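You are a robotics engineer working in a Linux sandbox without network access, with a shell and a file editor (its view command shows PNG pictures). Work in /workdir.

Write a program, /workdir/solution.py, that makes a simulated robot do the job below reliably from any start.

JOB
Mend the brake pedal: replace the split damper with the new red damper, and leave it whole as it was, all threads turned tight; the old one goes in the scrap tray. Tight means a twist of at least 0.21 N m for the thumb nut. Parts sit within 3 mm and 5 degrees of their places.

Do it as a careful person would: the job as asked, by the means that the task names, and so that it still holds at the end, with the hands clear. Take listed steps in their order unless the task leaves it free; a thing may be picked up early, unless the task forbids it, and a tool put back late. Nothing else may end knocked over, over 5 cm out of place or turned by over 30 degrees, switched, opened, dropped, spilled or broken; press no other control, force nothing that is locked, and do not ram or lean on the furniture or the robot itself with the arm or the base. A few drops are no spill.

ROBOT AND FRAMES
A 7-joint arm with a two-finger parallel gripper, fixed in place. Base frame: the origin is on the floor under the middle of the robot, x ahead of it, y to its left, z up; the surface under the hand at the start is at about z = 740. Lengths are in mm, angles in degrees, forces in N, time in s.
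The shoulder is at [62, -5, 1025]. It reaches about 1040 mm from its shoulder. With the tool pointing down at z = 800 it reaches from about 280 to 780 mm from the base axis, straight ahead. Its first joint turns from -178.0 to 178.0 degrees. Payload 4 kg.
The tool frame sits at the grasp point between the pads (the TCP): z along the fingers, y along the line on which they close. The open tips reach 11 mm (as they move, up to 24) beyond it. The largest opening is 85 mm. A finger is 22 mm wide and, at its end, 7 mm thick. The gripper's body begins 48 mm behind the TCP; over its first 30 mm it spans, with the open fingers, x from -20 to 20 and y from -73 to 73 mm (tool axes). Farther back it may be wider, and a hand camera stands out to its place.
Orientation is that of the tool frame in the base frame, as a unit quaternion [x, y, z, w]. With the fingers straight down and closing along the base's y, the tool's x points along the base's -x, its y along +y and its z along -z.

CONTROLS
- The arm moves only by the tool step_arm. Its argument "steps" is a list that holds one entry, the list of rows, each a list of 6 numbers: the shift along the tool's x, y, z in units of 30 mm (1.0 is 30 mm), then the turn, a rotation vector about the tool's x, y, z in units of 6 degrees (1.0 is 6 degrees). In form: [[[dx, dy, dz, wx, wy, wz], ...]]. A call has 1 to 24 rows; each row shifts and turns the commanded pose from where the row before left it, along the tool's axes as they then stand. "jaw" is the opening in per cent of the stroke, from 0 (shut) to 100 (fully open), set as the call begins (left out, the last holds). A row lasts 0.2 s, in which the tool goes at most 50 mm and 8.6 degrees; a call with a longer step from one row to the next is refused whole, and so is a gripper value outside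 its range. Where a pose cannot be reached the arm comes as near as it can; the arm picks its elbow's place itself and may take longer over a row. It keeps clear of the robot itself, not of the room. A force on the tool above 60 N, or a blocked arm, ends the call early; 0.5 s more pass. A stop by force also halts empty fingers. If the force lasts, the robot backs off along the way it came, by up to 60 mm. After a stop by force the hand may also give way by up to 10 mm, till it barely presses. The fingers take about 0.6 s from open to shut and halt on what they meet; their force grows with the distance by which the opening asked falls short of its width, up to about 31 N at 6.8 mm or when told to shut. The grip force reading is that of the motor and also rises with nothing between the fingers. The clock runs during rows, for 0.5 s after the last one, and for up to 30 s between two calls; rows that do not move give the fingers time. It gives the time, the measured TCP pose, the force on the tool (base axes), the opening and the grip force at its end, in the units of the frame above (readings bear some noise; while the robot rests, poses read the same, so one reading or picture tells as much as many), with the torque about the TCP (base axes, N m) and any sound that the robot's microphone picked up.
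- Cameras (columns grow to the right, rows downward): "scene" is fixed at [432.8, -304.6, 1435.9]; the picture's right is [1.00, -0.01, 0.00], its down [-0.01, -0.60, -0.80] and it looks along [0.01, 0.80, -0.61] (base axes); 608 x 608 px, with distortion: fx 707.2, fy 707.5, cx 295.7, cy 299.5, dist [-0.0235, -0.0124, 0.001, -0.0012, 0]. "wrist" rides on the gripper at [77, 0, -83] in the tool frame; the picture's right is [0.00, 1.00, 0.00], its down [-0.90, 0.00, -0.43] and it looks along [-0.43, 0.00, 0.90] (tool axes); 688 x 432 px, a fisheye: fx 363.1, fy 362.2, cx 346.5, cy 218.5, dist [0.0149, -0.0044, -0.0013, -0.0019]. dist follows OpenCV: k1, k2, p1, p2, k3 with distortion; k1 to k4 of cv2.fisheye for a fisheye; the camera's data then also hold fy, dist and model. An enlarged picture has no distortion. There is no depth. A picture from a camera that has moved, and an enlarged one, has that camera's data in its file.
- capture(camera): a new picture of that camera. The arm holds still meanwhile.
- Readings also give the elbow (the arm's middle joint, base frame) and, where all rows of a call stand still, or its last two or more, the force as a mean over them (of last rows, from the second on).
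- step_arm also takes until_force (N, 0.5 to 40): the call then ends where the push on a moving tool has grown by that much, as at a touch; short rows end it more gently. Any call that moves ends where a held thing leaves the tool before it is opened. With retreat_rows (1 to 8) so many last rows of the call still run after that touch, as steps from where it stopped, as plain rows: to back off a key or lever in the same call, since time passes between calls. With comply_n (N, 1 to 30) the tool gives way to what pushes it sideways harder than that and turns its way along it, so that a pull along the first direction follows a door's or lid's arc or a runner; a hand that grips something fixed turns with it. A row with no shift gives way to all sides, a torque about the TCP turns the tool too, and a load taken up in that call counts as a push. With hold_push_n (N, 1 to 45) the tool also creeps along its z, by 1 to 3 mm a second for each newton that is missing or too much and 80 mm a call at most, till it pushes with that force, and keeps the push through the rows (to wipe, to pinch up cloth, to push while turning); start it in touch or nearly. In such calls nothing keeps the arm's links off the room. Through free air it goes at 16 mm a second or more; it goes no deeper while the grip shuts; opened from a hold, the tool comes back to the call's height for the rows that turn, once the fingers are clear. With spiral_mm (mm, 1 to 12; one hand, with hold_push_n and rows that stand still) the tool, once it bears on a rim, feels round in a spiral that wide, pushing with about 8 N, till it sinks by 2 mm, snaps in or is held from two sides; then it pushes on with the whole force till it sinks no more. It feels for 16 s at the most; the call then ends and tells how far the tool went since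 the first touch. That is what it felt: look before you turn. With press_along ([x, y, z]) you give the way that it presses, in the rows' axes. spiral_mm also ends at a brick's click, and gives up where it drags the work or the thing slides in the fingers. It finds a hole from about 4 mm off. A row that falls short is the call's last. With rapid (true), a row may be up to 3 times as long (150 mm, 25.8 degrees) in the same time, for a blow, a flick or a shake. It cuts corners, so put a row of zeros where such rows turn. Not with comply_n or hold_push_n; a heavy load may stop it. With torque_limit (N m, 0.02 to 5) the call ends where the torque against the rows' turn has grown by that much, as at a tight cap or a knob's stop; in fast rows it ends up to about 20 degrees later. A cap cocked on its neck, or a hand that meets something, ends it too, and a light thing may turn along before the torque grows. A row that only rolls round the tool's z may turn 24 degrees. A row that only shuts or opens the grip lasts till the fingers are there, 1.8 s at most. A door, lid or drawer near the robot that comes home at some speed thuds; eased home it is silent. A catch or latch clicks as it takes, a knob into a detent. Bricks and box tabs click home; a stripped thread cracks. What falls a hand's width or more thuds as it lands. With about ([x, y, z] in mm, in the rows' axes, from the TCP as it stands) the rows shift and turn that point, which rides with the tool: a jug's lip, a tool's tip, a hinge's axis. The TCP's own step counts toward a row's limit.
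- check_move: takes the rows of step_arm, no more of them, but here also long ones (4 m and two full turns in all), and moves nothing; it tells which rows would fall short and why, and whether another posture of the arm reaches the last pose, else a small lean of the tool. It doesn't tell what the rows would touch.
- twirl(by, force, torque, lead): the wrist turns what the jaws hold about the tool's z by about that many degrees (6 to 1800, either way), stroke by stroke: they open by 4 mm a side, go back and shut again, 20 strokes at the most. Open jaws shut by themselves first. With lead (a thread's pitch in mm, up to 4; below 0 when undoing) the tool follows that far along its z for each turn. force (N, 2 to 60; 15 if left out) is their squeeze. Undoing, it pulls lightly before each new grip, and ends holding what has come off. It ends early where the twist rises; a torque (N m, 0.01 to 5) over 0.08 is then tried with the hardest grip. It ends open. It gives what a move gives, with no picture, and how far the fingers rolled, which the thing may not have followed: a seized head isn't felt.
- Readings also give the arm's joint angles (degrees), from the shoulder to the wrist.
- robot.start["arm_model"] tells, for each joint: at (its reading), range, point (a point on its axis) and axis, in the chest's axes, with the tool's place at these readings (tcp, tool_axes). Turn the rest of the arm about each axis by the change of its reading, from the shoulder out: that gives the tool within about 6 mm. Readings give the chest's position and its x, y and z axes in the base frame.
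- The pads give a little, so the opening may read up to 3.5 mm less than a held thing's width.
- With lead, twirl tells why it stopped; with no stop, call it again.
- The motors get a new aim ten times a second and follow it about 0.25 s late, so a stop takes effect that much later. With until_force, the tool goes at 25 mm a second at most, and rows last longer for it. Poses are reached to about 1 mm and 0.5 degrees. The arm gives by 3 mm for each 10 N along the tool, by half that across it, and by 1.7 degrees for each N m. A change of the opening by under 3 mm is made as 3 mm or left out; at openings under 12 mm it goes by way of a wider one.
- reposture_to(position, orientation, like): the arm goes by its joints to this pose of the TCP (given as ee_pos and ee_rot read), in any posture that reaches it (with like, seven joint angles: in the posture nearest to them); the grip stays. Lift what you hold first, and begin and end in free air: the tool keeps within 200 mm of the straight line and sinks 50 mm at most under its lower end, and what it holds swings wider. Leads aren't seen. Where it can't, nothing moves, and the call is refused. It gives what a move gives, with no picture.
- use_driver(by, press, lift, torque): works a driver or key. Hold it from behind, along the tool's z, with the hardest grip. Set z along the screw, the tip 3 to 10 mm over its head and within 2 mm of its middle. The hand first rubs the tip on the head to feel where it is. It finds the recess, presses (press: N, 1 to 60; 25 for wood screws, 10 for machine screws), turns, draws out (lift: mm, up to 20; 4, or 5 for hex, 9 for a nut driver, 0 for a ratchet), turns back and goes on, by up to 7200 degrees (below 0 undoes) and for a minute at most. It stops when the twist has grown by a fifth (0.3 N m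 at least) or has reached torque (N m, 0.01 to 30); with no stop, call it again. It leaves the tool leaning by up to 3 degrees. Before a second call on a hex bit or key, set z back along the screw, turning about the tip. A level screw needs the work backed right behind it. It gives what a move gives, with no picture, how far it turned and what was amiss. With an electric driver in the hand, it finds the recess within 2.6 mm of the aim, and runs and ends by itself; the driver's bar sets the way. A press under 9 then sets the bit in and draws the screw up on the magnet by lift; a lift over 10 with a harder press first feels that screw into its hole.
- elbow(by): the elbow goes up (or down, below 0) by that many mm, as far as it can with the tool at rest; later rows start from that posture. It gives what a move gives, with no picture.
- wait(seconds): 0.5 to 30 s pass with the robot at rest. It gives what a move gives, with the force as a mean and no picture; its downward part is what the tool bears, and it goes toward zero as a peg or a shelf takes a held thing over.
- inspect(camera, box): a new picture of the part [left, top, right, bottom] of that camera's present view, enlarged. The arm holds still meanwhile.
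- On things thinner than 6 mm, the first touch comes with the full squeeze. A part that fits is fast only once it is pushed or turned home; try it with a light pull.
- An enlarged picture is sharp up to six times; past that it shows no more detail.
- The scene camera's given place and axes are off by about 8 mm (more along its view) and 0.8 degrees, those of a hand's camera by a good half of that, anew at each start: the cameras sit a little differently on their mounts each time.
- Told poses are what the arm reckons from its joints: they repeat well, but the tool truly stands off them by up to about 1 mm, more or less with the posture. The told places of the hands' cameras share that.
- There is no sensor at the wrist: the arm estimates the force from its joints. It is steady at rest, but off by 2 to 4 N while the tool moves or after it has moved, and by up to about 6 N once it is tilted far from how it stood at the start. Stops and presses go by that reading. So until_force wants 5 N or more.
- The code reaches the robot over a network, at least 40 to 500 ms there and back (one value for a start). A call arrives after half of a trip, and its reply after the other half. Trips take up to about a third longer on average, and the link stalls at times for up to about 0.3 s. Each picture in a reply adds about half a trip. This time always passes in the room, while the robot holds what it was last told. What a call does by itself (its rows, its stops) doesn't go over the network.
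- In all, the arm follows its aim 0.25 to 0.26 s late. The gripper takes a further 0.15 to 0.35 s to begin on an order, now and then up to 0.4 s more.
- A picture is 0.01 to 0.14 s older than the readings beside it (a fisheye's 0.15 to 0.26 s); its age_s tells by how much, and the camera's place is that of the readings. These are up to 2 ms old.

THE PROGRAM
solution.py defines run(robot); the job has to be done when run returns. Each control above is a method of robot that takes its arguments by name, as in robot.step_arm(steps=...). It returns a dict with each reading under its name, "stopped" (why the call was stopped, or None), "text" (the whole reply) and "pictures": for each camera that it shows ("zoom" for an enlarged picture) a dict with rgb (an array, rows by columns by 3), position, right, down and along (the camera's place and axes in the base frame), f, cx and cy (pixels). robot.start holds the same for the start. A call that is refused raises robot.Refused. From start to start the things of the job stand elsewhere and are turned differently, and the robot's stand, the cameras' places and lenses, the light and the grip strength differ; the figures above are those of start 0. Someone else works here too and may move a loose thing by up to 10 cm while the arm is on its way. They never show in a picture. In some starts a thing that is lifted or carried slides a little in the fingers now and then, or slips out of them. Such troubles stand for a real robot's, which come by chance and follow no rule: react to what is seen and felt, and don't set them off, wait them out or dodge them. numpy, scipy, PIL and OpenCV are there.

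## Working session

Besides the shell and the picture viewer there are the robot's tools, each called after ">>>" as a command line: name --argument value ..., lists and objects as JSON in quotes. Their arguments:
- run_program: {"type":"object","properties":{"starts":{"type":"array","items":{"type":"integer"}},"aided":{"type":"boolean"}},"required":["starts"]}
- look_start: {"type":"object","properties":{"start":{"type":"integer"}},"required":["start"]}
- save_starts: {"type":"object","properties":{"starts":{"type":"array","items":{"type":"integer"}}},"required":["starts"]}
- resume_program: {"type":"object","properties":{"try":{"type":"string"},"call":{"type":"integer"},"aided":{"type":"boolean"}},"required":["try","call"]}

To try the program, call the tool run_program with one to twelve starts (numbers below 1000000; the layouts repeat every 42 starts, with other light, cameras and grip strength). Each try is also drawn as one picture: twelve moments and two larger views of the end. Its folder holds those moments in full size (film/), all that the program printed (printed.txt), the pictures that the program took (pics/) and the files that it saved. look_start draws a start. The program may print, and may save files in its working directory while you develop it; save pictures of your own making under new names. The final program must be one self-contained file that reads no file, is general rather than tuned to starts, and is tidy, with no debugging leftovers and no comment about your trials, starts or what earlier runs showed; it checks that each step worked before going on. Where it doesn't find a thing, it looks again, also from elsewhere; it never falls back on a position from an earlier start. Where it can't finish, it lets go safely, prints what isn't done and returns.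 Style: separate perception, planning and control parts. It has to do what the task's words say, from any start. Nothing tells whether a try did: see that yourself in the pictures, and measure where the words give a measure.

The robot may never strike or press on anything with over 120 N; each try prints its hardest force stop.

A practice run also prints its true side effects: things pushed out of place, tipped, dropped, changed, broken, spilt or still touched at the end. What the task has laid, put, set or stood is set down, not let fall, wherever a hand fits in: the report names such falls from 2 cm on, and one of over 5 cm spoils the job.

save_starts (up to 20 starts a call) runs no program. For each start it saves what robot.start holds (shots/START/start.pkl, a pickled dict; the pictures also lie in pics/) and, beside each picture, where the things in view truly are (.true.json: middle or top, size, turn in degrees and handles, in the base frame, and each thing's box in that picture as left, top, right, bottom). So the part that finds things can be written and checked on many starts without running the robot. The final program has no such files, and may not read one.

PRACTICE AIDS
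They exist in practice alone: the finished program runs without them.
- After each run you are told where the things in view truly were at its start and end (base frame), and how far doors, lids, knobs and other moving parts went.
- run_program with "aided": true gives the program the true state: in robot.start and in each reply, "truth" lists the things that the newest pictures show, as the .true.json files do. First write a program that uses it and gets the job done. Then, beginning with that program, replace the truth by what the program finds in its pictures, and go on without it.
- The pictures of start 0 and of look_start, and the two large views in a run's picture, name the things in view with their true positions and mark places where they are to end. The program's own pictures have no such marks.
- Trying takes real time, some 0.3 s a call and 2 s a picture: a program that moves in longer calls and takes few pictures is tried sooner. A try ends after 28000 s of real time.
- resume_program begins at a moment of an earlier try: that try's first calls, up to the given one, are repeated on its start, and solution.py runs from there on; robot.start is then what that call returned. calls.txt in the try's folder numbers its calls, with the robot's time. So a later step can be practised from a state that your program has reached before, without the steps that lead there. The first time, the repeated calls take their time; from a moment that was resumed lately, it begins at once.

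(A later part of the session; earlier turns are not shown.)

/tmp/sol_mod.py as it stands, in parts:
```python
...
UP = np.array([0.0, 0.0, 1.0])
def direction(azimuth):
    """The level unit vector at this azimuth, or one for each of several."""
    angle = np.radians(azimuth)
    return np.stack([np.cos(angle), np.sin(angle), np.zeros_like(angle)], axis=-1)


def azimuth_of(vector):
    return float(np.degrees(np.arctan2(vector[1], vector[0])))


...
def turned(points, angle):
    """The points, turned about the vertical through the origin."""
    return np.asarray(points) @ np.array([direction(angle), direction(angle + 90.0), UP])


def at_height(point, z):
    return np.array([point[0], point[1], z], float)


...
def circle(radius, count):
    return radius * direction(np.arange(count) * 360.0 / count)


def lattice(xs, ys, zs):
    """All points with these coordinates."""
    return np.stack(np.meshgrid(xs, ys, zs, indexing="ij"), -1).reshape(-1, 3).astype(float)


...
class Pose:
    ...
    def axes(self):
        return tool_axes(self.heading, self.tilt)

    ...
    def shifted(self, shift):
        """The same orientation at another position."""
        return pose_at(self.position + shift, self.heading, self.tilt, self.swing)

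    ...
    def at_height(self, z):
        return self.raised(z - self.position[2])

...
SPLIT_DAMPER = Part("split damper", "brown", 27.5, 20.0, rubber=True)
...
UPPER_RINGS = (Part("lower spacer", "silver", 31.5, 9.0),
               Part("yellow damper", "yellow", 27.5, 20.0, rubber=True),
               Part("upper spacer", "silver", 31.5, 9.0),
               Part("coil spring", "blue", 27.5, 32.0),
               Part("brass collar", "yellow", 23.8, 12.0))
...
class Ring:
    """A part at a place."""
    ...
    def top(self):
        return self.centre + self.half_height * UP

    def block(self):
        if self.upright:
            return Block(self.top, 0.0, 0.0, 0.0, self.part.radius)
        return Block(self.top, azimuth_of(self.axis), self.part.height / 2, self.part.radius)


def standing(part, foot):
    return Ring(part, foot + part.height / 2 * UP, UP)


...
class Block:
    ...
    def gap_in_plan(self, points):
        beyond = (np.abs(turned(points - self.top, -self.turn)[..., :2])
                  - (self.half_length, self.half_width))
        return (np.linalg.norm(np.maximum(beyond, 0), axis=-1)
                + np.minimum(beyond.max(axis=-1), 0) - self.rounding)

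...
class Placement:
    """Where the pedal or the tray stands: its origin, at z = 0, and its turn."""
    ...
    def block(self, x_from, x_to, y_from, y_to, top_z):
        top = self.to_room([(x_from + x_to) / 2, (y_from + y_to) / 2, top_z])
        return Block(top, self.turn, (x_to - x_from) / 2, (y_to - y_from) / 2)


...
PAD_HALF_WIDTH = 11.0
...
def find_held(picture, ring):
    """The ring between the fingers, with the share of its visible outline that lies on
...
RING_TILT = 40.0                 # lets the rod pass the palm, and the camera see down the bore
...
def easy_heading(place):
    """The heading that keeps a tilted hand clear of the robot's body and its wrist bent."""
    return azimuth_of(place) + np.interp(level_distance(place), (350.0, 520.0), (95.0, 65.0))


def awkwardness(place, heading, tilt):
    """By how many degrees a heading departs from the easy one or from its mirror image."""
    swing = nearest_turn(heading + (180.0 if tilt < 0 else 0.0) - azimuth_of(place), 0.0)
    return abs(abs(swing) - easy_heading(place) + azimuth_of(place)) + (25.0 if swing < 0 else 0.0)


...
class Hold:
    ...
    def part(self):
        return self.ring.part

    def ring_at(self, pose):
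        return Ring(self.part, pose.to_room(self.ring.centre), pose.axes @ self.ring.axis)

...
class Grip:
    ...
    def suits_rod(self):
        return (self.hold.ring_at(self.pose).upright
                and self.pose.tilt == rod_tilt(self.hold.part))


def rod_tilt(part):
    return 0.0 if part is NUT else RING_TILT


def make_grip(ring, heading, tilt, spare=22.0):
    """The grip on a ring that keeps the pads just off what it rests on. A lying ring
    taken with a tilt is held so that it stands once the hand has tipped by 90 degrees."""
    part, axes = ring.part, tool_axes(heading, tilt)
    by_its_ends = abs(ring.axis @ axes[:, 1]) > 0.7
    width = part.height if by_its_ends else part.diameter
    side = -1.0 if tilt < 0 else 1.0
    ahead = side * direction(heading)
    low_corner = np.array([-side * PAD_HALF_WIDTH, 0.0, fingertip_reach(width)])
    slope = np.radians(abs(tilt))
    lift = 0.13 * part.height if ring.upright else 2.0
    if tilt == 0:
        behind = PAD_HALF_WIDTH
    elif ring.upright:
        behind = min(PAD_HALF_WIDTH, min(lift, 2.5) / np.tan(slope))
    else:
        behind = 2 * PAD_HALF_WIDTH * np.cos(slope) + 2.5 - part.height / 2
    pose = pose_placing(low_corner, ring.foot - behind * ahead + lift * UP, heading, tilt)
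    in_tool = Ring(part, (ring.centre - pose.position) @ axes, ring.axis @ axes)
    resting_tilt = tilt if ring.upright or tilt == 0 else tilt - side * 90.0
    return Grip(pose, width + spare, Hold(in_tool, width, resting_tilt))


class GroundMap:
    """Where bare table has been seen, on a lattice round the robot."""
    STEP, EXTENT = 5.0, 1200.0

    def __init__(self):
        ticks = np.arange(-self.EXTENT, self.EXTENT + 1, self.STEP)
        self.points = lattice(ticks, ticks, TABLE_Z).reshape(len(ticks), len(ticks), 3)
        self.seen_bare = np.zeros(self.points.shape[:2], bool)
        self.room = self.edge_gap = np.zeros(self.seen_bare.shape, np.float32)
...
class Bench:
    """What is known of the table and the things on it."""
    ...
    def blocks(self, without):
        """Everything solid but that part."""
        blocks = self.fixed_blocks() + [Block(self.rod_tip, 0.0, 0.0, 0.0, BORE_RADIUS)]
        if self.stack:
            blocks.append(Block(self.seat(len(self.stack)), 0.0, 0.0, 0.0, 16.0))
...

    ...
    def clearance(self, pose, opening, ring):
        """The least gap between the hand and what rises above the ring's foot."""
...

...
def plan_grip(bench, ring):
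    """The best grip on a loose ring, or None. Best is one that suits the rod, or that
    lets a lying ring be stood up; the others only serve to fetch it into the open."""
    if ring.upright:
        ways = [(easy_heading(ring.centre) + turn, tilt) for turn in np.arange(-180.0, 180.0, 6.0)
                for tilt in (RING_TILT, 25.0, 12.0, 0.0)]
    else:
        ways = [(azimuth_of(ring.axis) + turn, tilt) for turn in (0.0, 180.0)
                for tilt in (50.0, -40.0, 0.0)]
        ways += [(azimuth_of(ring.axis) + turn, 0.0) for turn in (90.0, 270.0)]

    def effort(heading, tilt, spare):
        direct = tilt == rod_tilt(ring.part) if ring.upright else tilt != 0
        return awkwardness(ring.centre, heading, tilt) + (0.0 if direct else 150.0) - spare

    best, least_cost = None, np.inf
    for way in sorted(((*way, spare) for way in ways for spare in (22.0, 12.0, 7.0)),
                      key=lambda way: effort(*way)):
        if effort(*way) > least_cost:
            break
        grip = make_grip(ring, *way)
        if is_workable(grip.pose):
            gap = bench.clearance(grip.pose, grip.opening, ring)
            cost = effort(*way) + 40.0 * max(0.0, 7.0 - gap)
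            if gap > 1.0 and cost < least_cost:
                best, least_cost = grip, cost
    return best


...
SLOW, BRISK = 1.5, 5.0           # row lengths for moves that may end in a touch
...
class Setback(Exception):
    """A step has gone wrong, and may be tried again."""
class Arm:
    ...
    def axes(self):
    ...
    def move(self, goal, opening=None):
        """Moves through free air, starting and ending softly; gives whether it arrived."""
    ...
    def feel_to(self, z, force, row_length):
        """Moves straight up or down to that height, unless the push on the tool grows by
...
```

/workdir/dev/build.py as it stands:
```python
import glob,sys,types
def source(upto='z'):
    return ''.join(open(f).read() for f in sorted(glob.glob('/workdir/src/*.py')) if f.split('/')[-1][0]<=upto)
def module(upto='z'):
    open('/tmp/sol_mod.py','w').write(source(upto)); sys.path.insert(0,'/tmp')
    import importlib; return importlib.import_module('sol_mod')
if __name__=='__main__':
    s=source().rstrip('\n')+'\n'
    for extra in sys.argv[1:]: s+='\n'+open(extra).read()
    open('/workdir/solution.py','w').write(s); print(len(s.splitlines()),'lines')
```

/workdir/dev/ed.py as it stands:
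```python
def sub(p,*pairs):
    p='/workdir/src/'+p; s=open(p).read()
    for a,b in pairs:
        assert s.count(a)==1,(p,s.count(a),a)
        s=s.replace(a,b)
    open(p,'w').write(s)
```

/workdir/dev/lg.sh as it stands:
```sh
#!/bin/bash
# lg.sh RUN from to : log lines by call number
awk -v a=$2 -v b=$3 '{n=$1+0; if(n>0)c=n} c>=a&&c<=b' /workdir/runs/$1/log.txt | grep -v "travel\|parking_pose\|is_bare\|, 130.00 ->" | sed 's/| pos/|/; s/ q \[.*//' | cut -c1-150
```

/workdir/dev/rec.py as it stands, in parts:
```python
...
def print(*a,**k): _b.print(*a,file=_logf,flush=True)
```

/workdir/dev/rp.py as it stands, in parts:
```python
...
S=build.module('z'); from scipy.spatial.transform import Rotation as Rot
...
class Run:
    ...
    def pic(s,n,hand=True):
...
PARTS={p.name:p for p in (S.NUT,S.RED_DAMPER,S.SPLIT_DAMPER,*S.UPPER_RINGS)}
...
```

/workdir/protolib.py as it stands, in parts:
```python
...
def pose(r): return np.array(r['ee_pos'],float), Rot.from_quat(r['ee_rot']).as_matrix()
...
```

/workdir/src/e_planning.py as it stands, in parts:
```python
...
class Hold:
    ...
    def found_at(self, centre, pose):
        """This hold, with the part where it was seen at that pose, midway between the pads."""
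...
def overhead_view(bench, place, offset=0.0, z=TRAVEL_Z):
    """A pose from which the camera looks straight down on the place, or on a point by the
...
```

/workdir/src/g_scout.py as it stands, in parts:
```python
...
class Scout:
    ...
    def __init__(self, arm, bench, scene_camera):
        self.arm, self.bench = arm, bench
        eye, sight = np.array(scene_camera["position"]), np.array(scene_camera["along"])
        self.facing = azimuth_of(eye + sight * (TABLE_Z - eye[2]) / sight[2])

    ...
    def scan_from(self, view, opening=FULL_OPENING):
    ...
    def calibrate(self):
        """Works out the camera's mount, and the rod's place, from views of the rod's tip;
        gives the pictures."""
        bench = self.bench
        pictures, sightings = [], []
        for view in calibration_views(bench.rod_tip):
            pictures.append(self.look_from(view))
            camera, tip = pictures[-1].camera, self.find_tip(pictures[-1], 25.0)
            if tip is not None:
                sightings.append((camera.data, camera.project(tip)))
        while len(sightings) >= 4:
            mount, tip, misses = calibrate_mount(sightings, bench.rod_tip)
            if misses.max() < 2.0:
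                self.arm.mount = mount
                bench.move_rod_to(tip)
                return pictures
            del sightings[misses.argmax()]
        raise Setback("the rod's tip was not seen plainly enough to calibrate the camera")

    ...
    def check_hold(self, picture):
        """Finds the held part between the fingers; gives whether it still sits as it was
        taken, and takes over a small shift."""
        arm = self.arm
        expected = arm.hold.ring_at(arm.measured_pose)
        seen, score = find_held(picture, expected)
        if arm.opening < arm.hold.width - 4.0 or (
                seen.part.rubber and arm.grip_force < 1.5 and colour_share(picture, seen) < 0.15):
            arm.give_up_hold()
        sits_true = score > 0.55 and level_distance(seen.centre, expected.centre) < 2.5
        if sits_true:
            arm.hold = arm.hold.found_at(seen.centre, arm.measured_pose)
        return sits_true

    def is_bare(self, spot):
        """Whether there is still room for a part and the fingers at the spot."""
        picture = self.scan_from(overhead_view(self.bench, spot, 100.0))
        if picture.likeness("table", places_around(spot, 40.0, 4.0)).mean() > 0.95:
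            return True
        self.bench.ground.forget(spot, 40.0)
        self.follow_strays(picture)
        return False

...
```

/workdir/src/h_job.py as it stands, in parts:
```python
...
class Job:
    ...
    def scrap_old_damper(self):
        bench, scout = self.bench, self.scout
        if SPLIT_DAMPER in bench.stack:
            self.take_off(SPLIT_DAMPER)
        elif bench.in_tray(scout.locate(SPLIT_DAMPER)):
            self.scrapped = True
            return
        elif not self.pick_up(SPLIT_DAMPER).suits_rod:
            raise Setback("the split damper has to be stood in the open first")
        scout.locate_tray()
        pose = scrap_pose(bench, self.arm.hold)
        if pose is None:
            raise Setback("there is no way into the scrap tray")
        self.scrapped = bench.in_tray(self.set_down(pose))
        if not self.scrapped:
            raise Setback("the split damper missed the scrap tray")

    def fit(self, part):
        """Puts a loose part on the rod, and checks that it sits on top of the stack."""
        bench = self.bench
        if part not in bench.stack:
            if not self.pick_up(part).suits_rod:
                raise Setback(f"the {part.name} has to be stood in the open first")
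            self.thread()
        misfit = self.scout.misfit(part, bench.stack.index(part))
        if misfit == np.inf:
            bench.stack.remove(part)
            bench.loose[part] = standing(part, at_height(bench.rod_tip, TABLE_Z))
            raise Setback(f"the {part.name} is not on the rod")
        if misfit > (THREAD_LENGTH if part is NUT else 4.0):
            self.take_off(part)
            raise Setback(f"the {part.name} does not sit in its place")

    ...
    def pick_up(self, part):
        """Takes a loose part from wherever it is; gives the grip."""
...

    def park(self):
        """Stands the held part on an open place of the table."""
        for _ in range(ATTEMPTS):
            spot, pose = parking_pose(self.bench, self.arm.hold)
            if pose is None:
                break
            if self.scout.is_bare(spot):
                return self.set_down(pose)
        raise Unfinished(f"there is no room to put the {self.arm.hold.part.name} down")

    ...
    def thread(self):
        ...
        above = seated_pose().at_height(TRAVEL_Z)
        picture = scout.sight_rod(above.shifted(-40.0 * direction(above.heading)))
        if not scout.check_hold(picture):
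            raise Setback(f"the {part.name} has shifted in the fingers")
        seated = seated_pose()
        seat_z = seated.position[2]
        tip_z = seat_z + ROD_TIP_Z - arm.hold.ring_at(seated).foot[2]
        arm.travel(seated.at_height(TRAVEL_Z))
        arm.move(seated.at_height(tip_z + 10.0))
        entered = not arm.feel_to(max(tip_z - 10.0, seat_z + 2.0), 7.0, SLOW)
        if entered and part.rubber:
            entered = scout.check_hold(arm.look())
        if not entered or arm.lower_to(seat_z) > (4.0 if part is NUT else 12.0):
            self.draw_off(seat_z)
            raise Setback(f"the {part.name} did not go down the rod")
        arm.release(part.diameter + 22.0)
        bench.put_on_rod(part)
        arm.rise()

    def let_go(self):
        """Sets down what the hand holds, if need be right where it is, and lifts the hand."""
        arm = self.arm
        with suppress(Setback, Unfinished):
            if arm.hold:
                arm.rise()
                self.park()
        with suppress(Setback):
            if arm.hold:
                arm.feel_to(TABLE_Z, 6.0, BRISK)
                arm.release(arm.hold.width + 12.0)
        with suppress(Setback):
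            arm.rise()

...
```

>>> run_program --starts '[30,16,19]' --aided true

```text
start 30: the program ran to its end; ended at 34 s after 10 calls; force stops 0; side effects: none; picture: runs/026_start30/film.png
truly, at the start (base frame, mm): brake pedal middle [82.0, 697.0, 820.0], turned -38.0 degrees; red damper middle [292.0, 292.0, 750.0], turned -41.0 degrees; spacer middle [167.0, 630.0, 810.0], turned -38.0 degrees; yellow damper middle [167.0, 630.0, 825.0], turned -38.0 degrees; spacer middle [167.0, 630.0, 839.0], turned -38.0 degrees; coil spring middle [167.0, 630.0, 860.0], turned -38.0 degrees; brass collar middle [167.0, 630.0, 882.0], turned -38.0 degrees; thumb nut middle [167.0, 630.0, 895.0], turned -38.0 degrees; split damper middle [167.0, 630.0, 796.0], turned -38.0 degrees; scrap tray top [339.0, 525.0, 744.0], turned -130.0 degrees
truly, at the end (base frame, mm): brake pedal middle [82.0, 697.0, 820.0], turned -38.0 degrees; red damper middle [292.0, 292.0, 750.0], turned -41.0 degrees; spacer middle [167.0, 630.0, 810.0], turned -38.0 degrees; yellow damper middle [167.0, 630.0, 825.0], turned -38.0 degrees; spacer middle [167.0, 630.0, 839.0], turned -38.0 degrees; coil spring middle [167.0, 630.0, 860.0], turned -38.0 degrees; brass collar middle [167.0, 630.0, 882.0], turned -38.0 degrees; thumb nut middle [167.0, 630.0, 895.0], turned -38.0 degrees; split damper middle [167.0, 630.0, 796.0], turned -38.0 degrees; scrap tray top [339.0, 525.0, 744.0], turned -130.0 degrees
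refused
ok ([149, -4, -17, 26, 2, 53, -2], [-320, 89, 1815])
ok ([46, -3, -14, 26, 22, 54, -9], [325, 286, 1815])
ok ([29, 18, -3, 74, -24, 90, 95], [368, 332, 1132])
[(True, [28, -3], True), (True, [49, -13], True), (True, [71, -22], True), (True, [83, -25], True), (True, [83, -25], True)]

start 16: the program ran to its end; ended at 17 s after 7 calls; force stops 0; side effects: none; picture: runs/026_start16/film.png
truly, at the start (base frame, mm): brake pedal middle [125.0, 544.0, 820.0], turned -3.0 degrees; red damper middle [405.0, 426.0, 750.0], turned -28.0 degrees; spacer middle [233.0, 539.0, 810.0], turned -3.0 degrees; yellow damper middle [233.0, 539.0, 825.0], turned -3.0 degrees; spacer middle [233.0, 539.0, 839.0], turned -3.0 degrees; coil spring middle [233.0, 539.0, 860.0], turned -3.0 degrees; brass collar middle [233.0, 539.0, 882.0], turned -3.0 degrees; thumb nut middle [233.0, 539.0, 895.0], turned -3.0 degrees; split damper middle [233.0, 539.0, 796.0], turned -3.0 degrees; scrap tray top [495.0, 297.0, 744.0], turned -45.0 degrees
truly, at the end (base frame, mm): brake pedal middle [125.0, 544.0, 820.0], turned -3.0 degrees; red damper middle [405.0, 426.0, 750.0], turned -28.0 degrees; spacer middle [233.0, 539.0, 810.0], turned -3.0 degrees; yellow damper middle [233.0, 539.0, 825.0], turned -3.0 degrees; spacer middle [233.0, 539.0, 839.0], turned -3.0 degrees; coil spring middle [233.0, 539.0, 860.0], turned -3.0 degrees; brass collar middle [233.0, 539.0, 882.0], turned -3.0 degrees; thumb nut middle [233.0, 539.0, 895.0], turned -3.0 degrees; split damper middle [233.0, 539.0, 796.0], turned -3.0 degrees; scrap tray top [495.0, 297.0, 744.0], turned -45.0 degrees
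ok ([11, 18, -2, 75, -24, 91, 98], [445, 218, 1132])
[(True, [10, -3], True), (True, [32, -12], True), (True, [54, -21], True), (True, [76, -29], True), (True, [81, -31], True)]

start 19: the program ran to its end; ended at 16 s after 7 calls; force stops 0; side effects: none; picture: runs/026_start19/film.png
truly, at the start (base frame, mm): brake pedal middle [79.0, 643.0, 820.0], turned -28.0 degrees; red damper middle [239.0, 299.0, 750.0], turned -28.0 degrees; spacer middle [174.0, 592.0, 810.0], turned -28.0 degrees; yellow damper middle [174.0, 592.0, 825.0], turned -28.0 degrees; spacer middle [174.0, 592.0, 839.0], turned -28.0 degrees; coil spring middle [174.0, 592.0, 860.0], turned -28.0 degrees; brass collar middle [174.0, 592.0, 882.0], turned -28.0 degrees; thumb nut middle [174.0, 592.0, 895.0], turned -28.0 degrees; split damper middle [174.0, 592.0, 796.0], turned -28.0 degrees; scrap tray top [315.0, 220.0, 744.0], turned -180.0 degrees
truly, at the end (base frame, mm): brake pedal middle [79.0, 643.0, 820.0], turned -28.0 degrees; red damper middle [239.0, 299.0, 750.0], turned -28.0 degrees; spacer middle [174.0, 592.0, 810.0], turned -28.0 degrees; yellow damper middle [174.0, 592.0, 825.0], turned -28.0 degrees; spacer middle [174.0, 592.0, 839.0], turned -28.0 degrees; coil spring middle [174.0, 592.0, 860.0], turned -28.0 degrees; brass collar middle [174.0, 592.0, 882.0], turned -28.0 degrees; thumb nut middle [174.0, 592.0, 895.0], turned -28.0 degrees; split damper middle [174.0, 592.0, 796.0], turned -28.0 degrees; scrap tray top [315.0, 220.0, 744.0], turned -180.0 degrees
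ok ([23, 18, -2, 74, -24, 91, 96], [394, 300, 1132])
[(True, [23, -3], True), (True, [44, -13], True), (True, [66, -22], True), (True, [82, -27], True), (True, [82, -27], True)]
```

```bash
cd /workdir; dev/lg.sh 024_start38 178 222 | grep -v refind | head -90
```

```text
178   feel_to 767.77, 7.00, 5.00 -> False | [266.0, -110.3, 768.2] w 49.2 gf 0.0 F [-1, -2, 0]
180   grip  -> True | [265.7, -110.4, 768.4] w 26.8 gf 5.1 F [1, -1, 0]
181 > thread  t=523
181  > sight_rod  t=523
184    find_rod_tip  -> [393.93, 111.16, 901.0] 
184    find_held  -> (red damper[400.6, 73.9, 932.5], 0.83) 
184   check_hold  -> True 
187   feel_to 918.77, 7.00, 1.50 -> True | [396.5, 100.2, 927.3] w 26.8 gf 4.7 F [0, 0, 1]
188   feel_to 950.00, 9.00, 5.00 -> False | [396.6, 99.8, 950.6] w 26.8 gf 5.0 F [-1, 0, 0]
Trying again: the red damper did not go down the rod.
189> park  t=534
191 > set_down P[609.3, -18.5, 767.8] sw65 t40 t=537
194    feel_to 763.77, 6.00, 1.50 -> True | [609.7, -18.6, 768.3] w 26.8 gf 5.0 F [0, -2, 0]
194   lower_to 767.77 -> 0.53 | [609.7, -18.6, 768.3] w 26.8 gf 5.0 F [0, -2, 0]
197  > locate red damper t=549
199    find red damper, [613.93, -8.84, 750.0], 12.00 -> (red damper[613.9, -7.8, 750.0], 0.78) 
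199> fit red damper t=550
199 > pick_up red damper t=550
199  > locate red damper t=550
201    find red damper, [613.86, -7.81, 750.0], 12.00 -> (red damper[613.9, -8.2, 750.0], 0.78) 
201   plan_grip  -> Grip(P[609.6, -17.0, 767.8] sw65 t40 o50) 
204   plan_grip  -> Grip(P[609.5, -17.0, 767.8] sw65 t40 o50) 
206   feel_to 767.77, 7.00, 5.00 -> False | [609.6, -16.6, 767.7] w 49.6 gf 0.1 F [0, -2, -1]
208   grip  -> True | [609.5, -16.8, 767.9] w 26.8 gf 9.8 F [0, -2, -1]
Trying again: the red damper slipped out of the fingers.
212> review  t=568
212 > locate_tray  t=568
214   find_tray  -> (Pl[439.6, -64.8] 49.9, 0.98) 
214 > locate thumb nut t=571
216   find thumb nut, [493.29, 72.28, 747.0], 12.00 -> (thumb nut[492.9, 72.2, 747.0], 0.60) 
216 > locate brass collar t=575
218   find brass collar, [553.37, 132.05, 746.0], 12.00 -> (brass collar[553.8, 132.0, 746.0], 0.75) 
218 > locate coil spring t=578
220   find coil spring, [553.77, 31.72, 756.0], 12.00 -> (coil spring[547.7, 36.0, 756.0], 0.69) 
220 > locate upper spacer t=581
222   find upper spacer, [373.2, 291.76, 744.5], 12.00 -> (upper spacer[373.6, 291.7, 744.5], 0.87) 
222 > locate yellow damper t=586
```

```bash
cd /workdir && dev/lg.sh 024_start38 222 246 | grep -v refind | head -40; python dev/show.py 024_start38 207 212; cat dev/tr.py | head -20; ls runs/024_start38/pics | tail -5
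```

```text
222   find upper spacer, [373.2, 291.76, 744.5], 12.00 -> (upper spacer[373.6, 291.7, 744.5], 0.87) 
222 > locate yellow damper t=586
224   find yellow damper, [614.15, 92.65, 750.0], 12.00 -> (yellow damper[613.9, 92.7, 750.0], 0.83) 
224 > locate lower spacer t=590
226   find lower spacer, [413.51, 352.65, 744.5], 12.00 -> (lower spacer[414.0, 352.6, 744.5], 0.85) 
226 > locate split damper t=595
228   find split damper, [439.2, -62.92, 754.0], 12.00 -> (split damper[438.8, -63.3, 754.0], 0.58) 
228 > locate red damper t=600
230   find red damper, [523.92, -28.2, 753.75], 12.00 -> (red damper[524.2, -28.0, 753.8] LYING 93, 0.71) 
230> fit red damper t=604
230 > pick_up red damper t=604
230  > locate red damper t=604
232    find red damper, [524.22, -28.03, 753.75], 12.00 -> (red damper[524.0, -27.9, 753.8] LYING 92, 0.70) 
232   plan_grip  -> None 
Trying again: there is no way to the red damper.
232> fit red damper t=606
232 > pick_up red damper t=606
232  > locate red damper t=606
234    find red damper, [524.02, -27.93, 753.75], 12.00 -> (red damper[524.0, -27.9, 753.8] LYING 93, 0.71) 
234   plan_grip  -> None 
Trying again: there is no way to the red damper.
234> review  t=609
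234 > locate_tray  t=609
236   find_tray  -> (Pl[439.8, -64.5] 50.0, 0.98) 
236 > locate thumb nut t=614
238   find thumb nut, [492.9, 72.16, 747.0], 12.00 -> (thumb nut[493.2, 72.1, 747.0], 0.60) 
238 > locate brass collar t=617
240   find brass collar, [553.81, 132.04, 746.0], 12.00 -> (brass collar[553.5, 131.9, 746.0], 0.76) 
240 > locate coil spring t=621
242   find coil spring, [547.73, 35.97, 756.0], 12.00 -> (coil spring[547.6, 36.0, 756.0], 0.69) 
242 > locate upper spacer t=624
244   find upper spacer, [373.62, 291.72, 744.5], 12.00 -> (upper spacer[373.7, 291.5, 744.5], 0.86) 
244 > locate yellow damper t=628
246   find yellow damper, [613.87, 92.67, 750.0], 12.00 -> (yellow damper[613.9, 92.8, 750.0], 0.83) 
246 > locate lower spacer t=632
207 step_a 1 [609.5, -16.8, 767.9] w 26.8 gf 9.8 F [0, -2, -1] q [-38, 57, -24, 94, -37, 36, 120] stopped in row 1: the held thing left the tool; the commanded pose is  
208 step_a 9 [608.5, -17.6, 938.4] w 33.6 gf 2.1 F [0, -2, -1] q [-37, 39, -22, 90, -33, 53, 104] stopped in row 7: the held thing left the tool; the commanded pose is  
209 step_a 1 40.2 [609.0, -17.5, 938.1] w 34.0 gf 0.0 F [-1, -1, -1] q [-37, 39, -22, 90, -33, 54, 104]  
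210 step_a 1 [609.0, -17.5, 938.1] w 34.0 gf 0.0 F [-1, -1, -1] q [-37, 39, -22, 90, -33, 54, 104]  
211 step_a 3 [608.5, -17.4, 950.1] w 34.0 gf 0.0 F [0, -2, -1] q [-37, 38, -22, 89, -33, 56, 103]  
212 step_a 14 99.6 [386.3, -211.6, 1050.1] w 85.2 gf 0.1 F [0, -2, 1] q [-70, 27, -19, 85, -25, 91, 125]  
"tr.py RUN name a b: truth of a thing"
import json,sys
last=None
for l in open(f'/workdir/runs/{sys.argv[1]}/rec.jsonl'):
    r=json.loads(l)
    if int(sys.argv[3])<=r['n']<=int(sys.argv[4]) and r['call']=='capture':
        T=[(t['centre'],t.get('tilt'),t['yaw']) for t in r.get('truth',[]) if t['name']==sys.argv[2] and 'centre' in t]
        if T!=last: print(r['n'],str(T).replace('.0',''),end=' ; ')
        last=T
print()
279_wrist.png
281_wrist.json
281_wrist.png
283_wrist.json
283_wrist.png
```

```bash
cd /workdir && cat > dev/t_lat.py <<'E'
from rp import *
from sol_mod import *
for d in sys.argv[1:]:
    R=Run(d); part=None; out=[]
    for l in R.log:
        if not l[0].isdigit(): continue
        n=int(re.match(r'\d+',l).group())
        m=re.search(r'> (take_off|pick_up) ('+'|'.join(PARTS)+')',l)
        if m: part=PARTS[m[2]]
        if ' is_bare' in l or 'check_hold' in l:
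            P=R.pic(n); p,A,w=P.rec['pose']
            g=S.make_grip(S.standing(part,np.array([500.,0,740])),60,S.rod_tilt(part))
            ex=S.Ring(part,p+A@g.hold.ring.centre,A@g.hold.ring.axis)
            if not ex.upright: continue
            seen,sc=S.find_held(P,ex); dd=(seen.centre-ex.centre)@A
            out.append('%s%s%+.1f'%(part.name.split()[-1][:2] if 'damper' not in part.name else part.name[:2].upper(),'' if 'bare' in l else '*',dd[1])+('' if sc>.55 else '?'))
    print(d,'mount',R.mount,'\n   ',' '.join(out))
E
python dev/t_lat.py 018_start0 019_start20 024_start13 024_start15 024_start3 024_start11 024_start31 024_start37 024_start38
```

```text
018_start0 mount [ 1.91  0.19 -3.94 -0.11  0.09 -0.56] 
    nu-0.6 co-0.3 sp-0.5 sp+0.1 YE-0.3 sp+0.0 RE*-0.7 RE*+0.2 sp*-0.7 YE*-0.6 YE*-0.4 sp*-1.0 sp*-1.1 co*-0.7 nu*-0.5? nu-0.4 nu*-0.5
019_start20 mount [ 2.07  2.02 -4.71  0.18  0.21 -0.29] 
    nu-1.1 co-1.7 sp-1.0 sp-1.0 YE-1.2 sp-0.8 RE-0.3? RE*-0.7 RE*-0.6 sp*-0.6 YE*-1.7 YE*-0.6 sp*-0.6 sp*-0.2 co*-1.0 nu*-1.2
024_start13 mount [-5.81 -3.89  1.43 -0.32 -0.35 -0.4 ] 
    nu-0.4 co+0.3 sp+0.4 sp+0.2 YE+0.0 sp-0.0 RE*+0.6 RE*-0.0 sp*+0.6 YE*-0.2 YE*-0.3 sp*+0.3 sp*-0.0 co*+0.1 nu*-0.1
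024_start15 mount [-0.4   0.02 -1.04 -0.29  0.44 -0.35] 
    nu+0.2 co-1.1 sp+1.2 sp-0.4 YE-0.8 sp-0.5 RE*+1.3 RE+1.1 RE*+1.1 RE*+0.4 sp*-0.6 YE*+1.7 YE*+0.3 sp*-0.6 sp*+1.2 co*-0.5 nu*+0.1
024_start3 mount [-1.04 -4.76 -3.36  0.1   0.09 -0.09] 
    nu-0.4 co-0.1 sp+0.5 sp-0.6 YE+0.1 sp-0.7 RE*-0.4 RE*-0.7 sp*-0.9 YE*+0.1 YE*-1.5 sp*-0.7 sp*+0.1 co*-0.0 nu*-0.3
024_start11 mount [ 2.64 -3.05  3.23  0.04 -0.07 -0.23] 
    nu-0.5 co-0.9 sp-0.3 sp-0.5 YE-0.1 sp-0.7 RE*+0.5 RE*-0.6 sp*+0.5 YE*-0.4 YE*-0.3 sp*-0.1 sp-0.4 sp-0.5 sp*-0.9 co*-0.6 nu*-0.3
024_start31 mount [-0.32  4.09 -0.3  -0.46  0.04 -0.63] 
    nu-1.0 co-0.7 sp-0.9 sp-1.0 YE-0.8 sp-0.8 RE*-0.8 RE*-1.1 sp*-1.1 YE*-0.9 YE*-0.3 sp*-0.7 sp*-0.7 co*-1.3 nu*-0.4
024_start37 mount [-3.18  2.33  4.56  0.27  0.36 -0.52] 
    nu+0.8? co+0.1 sp+0.8 sp-0.2 YE+0.3 sp+0.1 RE*+0.5 RE*+0.4 sp*+0.1 YE*-0.2 YE*-0.2 sp*+0.2 sp*+0.5 co*+0.1 nu*-0.1
024_start38 mount [-5.13  1.    3.1  -0.09 -0.02 -0.2 ] 
    nu-0.2 co-0.5 sp-0.5 sp-0.8 YE-0.8 sp-0.3 RE*-0.3 RE-0.8
```

```bash
cd /workdir && python dev/show.py 024_start38 183 188 | cut -c1-170; grep -n "did not go down" -B7 runs/024_start15/log.txt | grep -v refind | cut -c1-170; grep -n "did not go down" -B7 runs/024_start38/log.txt | grep travel | cut -c1-170; grep "did not go down" -A60 runs/024_start15/log.txt | grep -A9 "> thread" | grep -v refind | cut -c1-170
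```

```text
183 inspect
184 step_a 4 [395.8, 100.8, 950.3] w 26.8 gf 4.5 F [0, -2, -1] q [-41, 28, -37, 112, -25, 60, 122]  
185 step_a 3 [395.5, 100.6, 938.5] w 26.8 gf 4.6 F [0, 0, 0] q [-41, 29, -37, 113, -25, 58, 123]  
186 step_a 14 7.0 [396.5, 100.2, 927.3] w 26.8 gf 4.7 F [0, 0, 1] q [-41, 31, -37, 114, -25, 56, 124] stopped in row 11: the force on the tool changed by as much as was a
187 step_a 5 9.0 [396.6, 99.8, 950.6] w 26.8 gf 5.0 F [-1, 0, 0] q [-42, 28, -37, 112, -25, 60, 122]  
188 elbow 300.0 [396.4, 99.9, 950.6] w 26.8 gf 4.4 F [0, 1, 0] q [-36, 26, -30, 112, -29, 62, 126]  
252-182    find_rod_tip  -> [368.7, 6.16, 901.0] 
254-182    find_held  -> (red damper[371.6, -33.4, 931.9], 0.74) 
255-182   check_hold  -> True 
256-183   travel P[369.1, -3.3, 950.0] sw93 t40 -> None | pos [369.1, -3.6, 950.0] w 27.2 gf 5.2 F [-2, 1, -1] q [-49, 24, -22, 114, -27, 68, 135]
257-185   feel_to 918.77, 7.00, 1.50 -> True | pos [369.6, -3.0, 927.2] w 27.2 gf 4.8 F [-3, 3, 1] q [-48, 27, -21, 115, -27, 65, 137]
258-186   feel_to 950.00, 9.00, 5.00 -> False | pos [369.6, -3.3, 950.4] w 27.2 gf 5.2 F [-2, 1, 0] q [-48, 24, -21, 113, -27, 68, 136]
259:Trying again: the red damper did not go down the rod.
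257-185   travel P[395.9, 100.6, 950.0] sw86 t40 -> None | pos [395.8, 100.8, 950.3] w 26.8 gf 4.5 F [0, -2, -1] q [-41, 28, -37, 112, -25, 60, 122]
206 > thread  t=626
206  > sight_rod  t=626
207    travel P[371.0, -43.5, 950.0] sw99 t40, None -> None | pos [370.4, -43.0, 950.2] w 27.2 gf 3.9 F [0, 1, 0] q [-52, 26, -21, 109, -24, 72, 137]
209    find_rod_tip  -> [368.56, 6.46, 901.0] 
209    find_held  -> (red damper[371.1, -33.0, 932.4], 0.73) 
209   check_hold  -> True 
210   travel P[369.0, -3.5, 950.0] sw93 t40 -> None | pos [369.3, -3.2, 949.6] w 27.2 gf 4.0 F [-2, 1, -2] q [-50, 24, -23, 113, -27, 68, 135]
212   feel_to 918.77, 7.00, 1.50 -> False | pos [368.9, -3.3, 919.3] w 27.6 gf 4.5 F [-2, 2, 1] q [-49, 28, -22, 116, -27, 63, 137]
```

```bash
cd /workdir && python - <<'E'
import sys; sys.path.insert(0,'dev')
from ed import sub
sub('e_planning.py',
('''def make_grip(ring, heading, tilt, spare=22.0):
    """The grip on a ring that keeps the pads just off what it rests on. A lying ring
    taken with a tilt is held so that it stands once the hand has tipped by 90 degrees."""
''','''def make_grip(ring, heading, tilt, overhang=0.0, spare=22.0):
    """The grip on a ring that keeps the pads just off what it rests on. Upright fingers
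    may stand off its middle by the overhang. A lying ring taken with a tilt is held so
    that it stands once the hand has tipped by 90 degrees."""
'''),
('''        behind = PAD_HALF_WIDTH
''','''        behind = PAD_HALF_WIDTH + overhang
'''),
('''    if ring.upright:
        ways = [(easy_heading(ring.centre) + turn, tilt) for turn in np.arange(-180.0, 180.0, 6.0)
                for tilt in (RING_TILT, 25.0, 12.0, 0.0)]
    else:
        ways = [(azimuth_of(ring.axis) + turn, tilt) for turn in (0.0, 180.0)
                for tilt in (50.0, -40.0, 0.0)]
        ways += [(azimuth_of(ring.axis) + turn, 0.0) for turn in (90.0, 270.0)]

    def effort(heading, tilt, spare):
        direct = tilt == rod_tilt(ring.part) if ring.upright else tilt != 0
        return awkwardness(ring.centre, heading, tilt) + (0.0 if direct else 150.0) - spare

    best, least_cost = None, np.inf
    for way in sorted(((*way, spare) for way in ways for spare in (22.0, 12.0, 7.0)),
''','''    if ring.upright:
        headings = easy_heading(ring.centre) + np.arange(-180.0, 180.0, 6.0)
        ways = [(heading, tilt, 0.0) for heading in headings for tilt in (RING_TILT, 25.0, 12.0)]
    else:
        headings = azimuth_of(ring.axis) + np.arange(0.0, 360.0, 90.0)
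        ways = [(heading, tilt, 0.0) for heading in headings[::2] for tilt in (50.0, -40.0)]
        end_on = PAD_HALF_WIDTH + ring.part.height / 2 - 7.0
        ways += [(heading, 0.0, side * end_on) for heading in headings[::2] for side in (-1, 1)]
    ways += [(heading, 0.0, overhang) for heading in headings for overhang in (-6.0, 0.0, 6.0)]

    def effort(heading, tilt, overhang, spare):
        direct = not overhang and (tilt == rod_tilt(ring.part) if ring.upright else tilt != 0)
        return (awkwardness(ring.centre, heading, tilt) + (0.0 if direct else 150.0)
                + 12.0 * abs(overhang) - spare)

    best, least_cost = None, np.inf
    for way in sorted(((*way, spare) for way in ways for spare in (22.0, 12.0, 7.0, 4.0)),
'''),
('''            cost = effort(*way) + 40.0 * max(0.0, 7.0 - gap)
            if gap > 1.0 and cost < least_cost:
''','''            cost = effort(*way) + 40.0 * max(0.0, 7.0 - min(gap, way[-1]))
            if gap > 0.5 and cost < least_cost:
'''),
('''        return (self.hold.ring_at(self.pose).upright
                and self.pose.tilt == rod_tilt(self.hold.part))
''','''        ring = self.hold.ring
        return (self.hold.ring_at(self.pose).upright and self.pose.tilt == rod_tilt(ring.part)
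                and (self.pose.tilt != 0 or abs(ring.centre[0]) < 1.0))
'''))
E
cat > dev/t_mc.py <<'E'
from rp import *
from sol_mod import *
import collections
rng=np.random.default_rng(0)
b=S.Bench(); b.pedal=S.Placement(np.array([394.,111,0]),-60.); b.tray=S.Placement(np.array([440.,-95,0]),50.); b.stack=[S.RED_DAMPER]
b.loose={S.NUT:S.standing(S.NUT,np.array([520.,90,740]))}
res=collections.defaultdict(lambda:[0,0,0]); t=time.time(); worst=0; bad=[]
while sum(v[0] for v in res.values())<int(sys.argv[1]):
    part=list(PARTS.values())[rng.choice([0,1,3,4,6,7])]
    if part is S.NUT: part=S.UPPER_RINGS[0]
    c=np.array([rng.uniform(250,600),rng.uniform(-220,380),0]); up=rng.random()<.5
    ax=S.UP if up else S.direction(rng.uniform(0,180))
    z=740.
    where='table'
    if b.pedal.block(*S.PEDAL_PLATE).gap_in_plan(c)<0: z=749.; where='plate'
    if b.tray.block(*S.TRAY_BODY).gap_in_plan(c)<0: z=744.; where='tray'
    r=S.Ring(part,c+(z+(part.height/2 if up else part.radius))*S.UP,ax)
    pts=r.centre+(S.circle(part.radius,24) if up else S.turned(S.lattice(np.linspace(-part.height/2,part.height/2,5),np.linspace(-part.radius,part.radius,7),0),S.azimuth_of(ax)))
    g=min(bl.gap_in_plan(pts).min() for bl in b.blocks(part) if bl.top[2]>z+2)
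    if not 0<g<12: continue
    t0=time.time(); G=S.plan_grip(b,r); worst=max(worst,time.time()-t0)
    k=(where,'up' if up else 'lying'); res[k][0]+=1; res[k][1]+=G is None
    if G is None: bad.append((where,part.name,np.round(c[:2]).tolist(),None if up else int(S.azimuth_of(ax)),round(g,1)))
print({k:v[:2] for k,v in res.items()},worst,time.time()-t)
for x in bad[:int(sys.argv[2])]: print(x)
b=S.Bench(); b.pedal=S.Placement(np.array([394.,111,0]),-60.); b.tray=S.Placement(np.array([439.6,-64.8,0]),50.); b.stack=[]
r=S.Ring(S.RED_DAMPER,np.array([524,-27.9,753.75]),S.direction(93.)); G=S.plan_grip(b,r); print(G and (G.pose,G.opening,b.clearance(G.pose,G.opening,r)))
E
python dev/t_mc.py 200 14
```

```text
{('tray', 'lying'): [15, 3], ('table', 'lying'): [72, 17], ('tray', 'up'): [12, 0], ('plate', 'lying'): [19, 5], ('table', 'up'): [73, 8], ('plate', 'up'): [9, 3]} 5.078134536743164 164.10073018074036
('tray', 'brass collar', [453.0, -41.0], 35, np.float64(0.3))
('table', 'lower spacer', [318.0, 127.0], 173, np.float64(0.7))
('table', 'red damper', [303.0, 134.0], 24, np.float64(11.9))
('table', 'brass collar', [318.0, 347.0], None, np.float64(8.2))
('table', 'coil spring', [321.0, 343.0], None, np.float64(6.7))
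('plate', 'yellow damper', [330.0, 197.0], 35, np.float64(0.6))
('table', 'lower spacer', [279.0, 175.0], 67, np.float64(10.4))
('table', 'lower spacer', [276.0, 190.0], 115, np.float64(2.8))
('table', 'coil spring', [341.0, 75.0], 125, np.float64(4.2))
('table', 'yellow damper', [322.0, 336.0], None, np.float64(4.4))
('table', 'lower spacer', [286.0, 378.0], 83, np.float64(6.3))
('table', 'lower spacer', [313.0, 352.0], None, np.float64(2.8))
('table', 'brass collar', [270.0, 194.0], 118, np.float64(9.6))
('tray', 'lower spacer', [438.0, -147.0], 121, np.float64(1.4))
(Pose(position=array([523.27, -13.92, 765.63]), swing=np.float64(94.52373867704307), tilt=0.0), 31.5, np.float64(1.7417185258448686))
```

```bash
cd /workdir && python - <<'E'
import sys; sys.path.insert(0,'dev')
from ed import sub
sub('e_planning.py',
('''        ring = self.hold.ring
        return (self.hold.ring_at(self.pose).upright and self.pose.tilt == rod_tilt(ring.part)
                and (self.pose.tilt != 0 or abs(ring.centre[0]) < 1.0))
''','''        return (self.hold.ring_at(self.pose).upright
                and self.pose.tilt == rod_tilt(self.hold.part))
'''),
('''        direct = not overhang and (tilt == rod_tilt(ring.part) if ring.upright else tilt != 0)
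''','''        direct = tilt == rod_tilt(ring.part) if ring.upright else tilt != 0
'''))
sub('g_scout.py',
('''        self.arm, self.bench = arm, bench
''','''        self.arm, self.bench = arm, bench
        self.trims = 0
'''),
('''                self.arm.mount = mount
''','''                self.arm.mount, self.trims = mount, 0
'''),
('''            arm.hold = arm.hold.found_at(seen.centre, arm.measured_pose)
        return sits_true
''','''            arm.hold = arm.hold.found_at(seen.centre, arm.measured_pose)
            self.trim_mount(seen)
        return sits_true

    def trim_mount(self, held):
        """A held part lies midway between the pads. The mean of how far it seems to lie
        to one side corrects the camera's mount."""
        self.trims += 1
        aside = (held.centre - self.arm.position) @ self.arm.axes[:, 1]
        self.arm.mount[0] -= aside / (self.trims + 1)
'''),
('''        picture = self.scan_from(overhead_view(self.bench, spot, 100.0))
''','''        picture = self.scan_from(overhead_view(self.bench, spot, 100.0))
        self.check_hold(picture)
'''))
sub('h_job.py',
('''        elif not self.pick_up(SPLIT_DAMPER).suits_rod:
            raise Setback("the split damper has to be stood in the open first")
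''','''        else:
            self.pick_up_standing(SPLIT_DAMPER)
'''),
('''            if not self.pick_up(part).suits_rod:
                raise Setback(f"the {part.name} has to be stood in the open first")
''','''            self.pick_up_standing(part)
'''),
('''    def park(self):
''','''    def pick_up_standing(self, part):
        """Takes a loose part as the rod needs it, standing it in the open first if need be."""
        for _ in range(4):
            if self.pick_up(part).suits_rod:
                return
            self.park()
        raise Setback(f"the {part.name} could not be stood up")

    def park(self):
'''),
('''        arm.move(seated.at_height(tip_z + 10.0))
        entered = not arm.feel_to(max(tip_z - 10.0, seat_z + 2.0), 7.0, SLOW)
''','''        entered = self.pass_tip(seated.at_height(tip_z), max(tip_z - 10.0, seat_z + 2.0))
'''),
('''    def let_go(self):
''','''    def pass_tip(self, at_tip, z):
        """Lowers the held part over the rod's tip to that height, trying a little to each
        side if it catches; gives whether it got there."""
        for offset in (np.zeros(3), *circle(1.1, 4)[[0, 2, 1, 3]]):
            self.arm.move(at_tip.shifted(offset + 8.0 * UP))
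            if not self.arm.feel_to(z, 7.0, SLOW):
                return True
        return False

    def let_go(self):
'''))
E
sed -i 's/^for _n in (.misfit.,.check_hold./for _n in ("trim_mount","misfit","check_hold"/; s/,.refind_ring.,.find_held./,"find_held"/' dev/wrap.py; grep -n "trim_mount\|find_held" dev/wrap.py; grep -o '"truth": .\{0,900\}' runs/024_start11/rec.jsonl | tail -1 | cut -c1-1200; python dev/tr.py 024_start11 "spacer" 0 999 | tail -c 600
```

```text
32:for _n in ("trim_mount","misfit","check_hold",'is_bare','find','nut_is_down'): _trace(Scout,_n)
34:for _n in ('find_pedal','find_tray','find_rod_tip',"find_held",'plan_grip','parking_pose'): _trace(globals(),_n,args=_n=='refind_ring')
"truth": [{"name": "brake pedal", "centre": [385.0, 467.0, 820.0], "size": [336.0, 90.0, 161.0], "yaw": -50.0, "tilt": 0, "foot_top_z": [740.0, 901.0]}, {"name": "red damper", "centre": [455.0, 383.0, 796.0], "size": [28.0, 27.0, 20.0], "yaw": -57.0, "tilt": 0, "foot_top_z": [786.0, 806.0]}, {"name": "spacer", "centre": [455.0, 384.0, 810.0], "size": [32.0, 30.0, 9.0], "yaw": -48.0, "tilt": 0, "foot_top_z": [806.0, 815.0]}, {"name": "yellow damper", "centre": [455.0, 384.0, 825.0], "size": [28.0, 27.0, 20.0], "yaw": -49.0, "tilt": 0, "foot_top_z": [815.0, 835.0]}, {"name": "spacer", "centre": [454.0, 384.0, 839.0], "size": [32.0, 30.0, 9.0], "yaw": -51.0, "tilt": 0, "foot_top_z": [835.0, 844.0]}, {"name": "coil spring", "centre": [454.0, 384.0, 860.0], "size": [28.0, 27.0, 32.0], "yaw": 124.0, "tilt": 0, "foot_top_z": [844.0, 876.0]}, {"name": "brass collar", "centre": [454.0, 384.0, 882.0], "siz
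 384, 810], 0, -50), ([455, 384, 839], 0, -50)] ; 106 [([455, 384, 810], 0, -50), ([347, 321, 929], 0, -32)] ; 114 [([455, 384, 810], 0, -50), ([295, 404, 744], 0, -32)] ; 142 [([294, 387, 930], 0, -26), ([295, 404, 744], 0, -32)] ; 150 [([234, 464, 744], 0, -26), ([295, 404, 744], 0, -32)] ; 228 [([466, 345, 929], 0, -49), ([295, 404, 744], 0, -32)] ; 239 [([455, 384, 810], 0, -48), ([295, 404, 744], 0, -32)] ; 281 [([455, 384, 810], 0, -48), ([291, 403, 744], 0, -34)] ; 291 [([455, 384, 810], 0, -48), ([465, 345, 928], 0, -52)] ; 302 [([455, 384, 810], 0, -48), ([454, 384, 839], 0, -51)] ; 
```

```bash
cd /workdir; python dev/build.py dev/rec.py dev/wrap.py
```

```text
1912 lines
```

>>> run_program --starts '[38,30]' --aided true

```text
start 38: the program ran to its end; ended at 979 s after 362 calls; force stops 0; side effects: none; picture: runs/027_start38/film.png
truly, at the start (base frame, mm): brake pedal middle [470.0, 188.0, 820.0], turned -135.0 degrees; red damper middle [269.0, -101.0, 750.0], turned -97.0 degrees; spacer middle [394.0, 111.0, 810.0], turned -135.0 degrees; yellow damper middle [394.0, 111.0, 825.0], turned -135.0 degrees; spacer middle [394.0, 111.0, 839.0], turned -135.0 degrees; coil spring middle [394.0, 111.0, 860.0], turned -135.0 degrees; brass collar middle [394.0, 111.0, 882.0], turned -135.0 degrees; thumb nut middle [394.0, 111.0, 895.0], turned -135.0 degrees; split damper middle [394.0, 111.0, 796.0], turned -135.0 degrees; scrap tray top [440.0, -66.0, 744.0], turned -130.0 degrees
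truly, at the end (base frame, mm): brake pedal middle [470.0, 188.0, 820.0], turned -135.0 degrees; red damper middle [394.0, 111.0, 796.0], turned -72.0 degrees; spacer middle [394.0, 112.0, 810.0], turned -135.0 degrees; yellow damper middle [394.0, 112.0, 825.0], turned -135.0 degrees; spacer middle [394.0, 111.0, 839.0], turned -135.0 degrees; coil spring middle [394.0, 112.0, 860.0], turned -135.0 degrees; brass collar middle [394.0, 111.0, 882.0], turned -134.0 degrees; thumb nut middle [394.0, 111.0, 895.0], turned -152.0 degrees; split damper middle [440.0, -64.0, 754.0], turned 180.0 degrees; scrap tray top [440.0, -66.0, 744.0], turned -130.0 degrees; scrap tray middle [440.0, -66.0, 752.0], turned -130.0 degrees; leaflet middle [801.0, -13.0, 873.0], turned -94.0 degrees
The brake pedal is mended.

start 30: the program ran to its end; ended at 1167 s after 390 calls; force stops 0; side effects: none; picture: runs/027_start30/film.png
truly, at the start (base frame, mm): brake pedal middle [82.0, 697.0, 820.0], turned -38.0 degrees; red damper middle [292.0, 292.0, 750.0], turned -41.0 degrees; spacer middle [167.0, 630.0, 810.0], turned -38.0 degrees; yellow damper middle [167.0, 630.0, 825.0], turned -38.0 degrees; spacer middle [167.0, 630.0, 839.0], turned -38.0 degrees; coil spring middle [167.0, 630.0, 860.0], turned -38.0 degrees; brass collar middle [167.0, 630.0, 882.0], turned -38.0 degrees; thumb nut middle [167.0, 630.0, 895.0], turned -38.0 degrees; split damper middle [167.0, 630.0, 796.0], turned -38.0 degrees; scrap tray top [339.0, 525.0, 744.0], turned -130.0 degrees
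truly, at the end (base frame, mm): brake pedal middle [82.0, 697.0, 820.0], turned -38.0 degrees; red damper middle [167.0, 631.0, 796.0], turned -31.0 degrees; spacer middle [167.0, 631.0, 810.0], turned -39.0 degrees; yellow damper middle [167.0, 631.0, 825.0], turned -40.0 degrees; spacer middle [167.0, 631.0, 839.0], turned -38.0 degrees; coil spring middle [167.0, 631.0, 860.0], turned -39.0 degrees; brass collar middle [167.0, 630.0, 882.0], turned -39.0 degrees; thumb nut middle [167.0, 630.0, 895.0], turned -56.0 degrees; split damper middle [338.0, 527.0, 754.0], turned -65.0 degrees; scrap tray top [339.0, 525.0, 744.0], turned -130.0 degrees; scrap tray middle [339.0, 525.0, 752.0], turned -130.0 degrees
Trying again: the split damper slipped out of the fingers.
The brake pedal is mended.
```

```bash
cd /workdir; python dev/build.py && cp solution.py dev/good_027_final.py; python dev/build.py dev/rec.py dev/wrap.py dev/drop.py; grep "trim_mount" runs/027_start38/log.txt | wc -l; grep "feel_to 91[0-9].*7.00, 1.50" runs/027_start3*/log.txt | cut -c1-110
```

```text
1842 lines
1927 lines
15
runs/027_start30/log.txt:216   feel_to 918.77, 7.00, 1.50 -> False | pos [174.7, 624.6, 917.9] w 27.6 gf 6.1 F
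runs/027_start30/log.txt:241   feel_to 917.07, 7.00, 1.50 -> False | pos [173.5, 625.8, 916.7] w 30.4 gf 35.4 
runs/027_start30/log.txt:265   feel_to 918.77, 7.00, 1.50 -> False | pos [175.1, 624.6, 918.5] w 26.4 gf 3.8 F
runs/027_start30/log.txt:290   feel_to 917.07, 7.00, 1.50 -> False | pos [173.7, 626.1, 917.0] w 30.4 gf 36.0 
runs/027_start30/log.txt:338   feel_to 917.93, 7.00, 1.50 -> False | pos [173.8, 625.6, 917.8] w 22.8 gf 35.5 
runs/027_start38/log.txt:188   feel_to 918.77, 7.00, 1.50 -> False | pos [396.5, 100.5, 918.3] w 27.2 gf 5.5 F
runs/027_start38/log.txt:213   feel_to 917.07, 7.00, 1.50 -> False | pos [396.2, 104.3, 916.4] w 32.0 gf 39.1 
runs/027_start38/log.txt:237   feel_to 918.77, 7.00, 1.50 -> False | pos [396.6, 101.3, 918.0] w 27.6 gf 9.9 F
runs/027_start38/log.txt:262   feel_to 917.07, 7.00, 1.50 -> False | pos [396.0, 103.0, 916.6] w 32.0 gf 39.8 
runs/027_start38/log.txt:310   feel_to 917.93, 7.00, 1.50 -> False | pos [396.6, 103.2, 917.5] w 24.0 gf 39.3 
```

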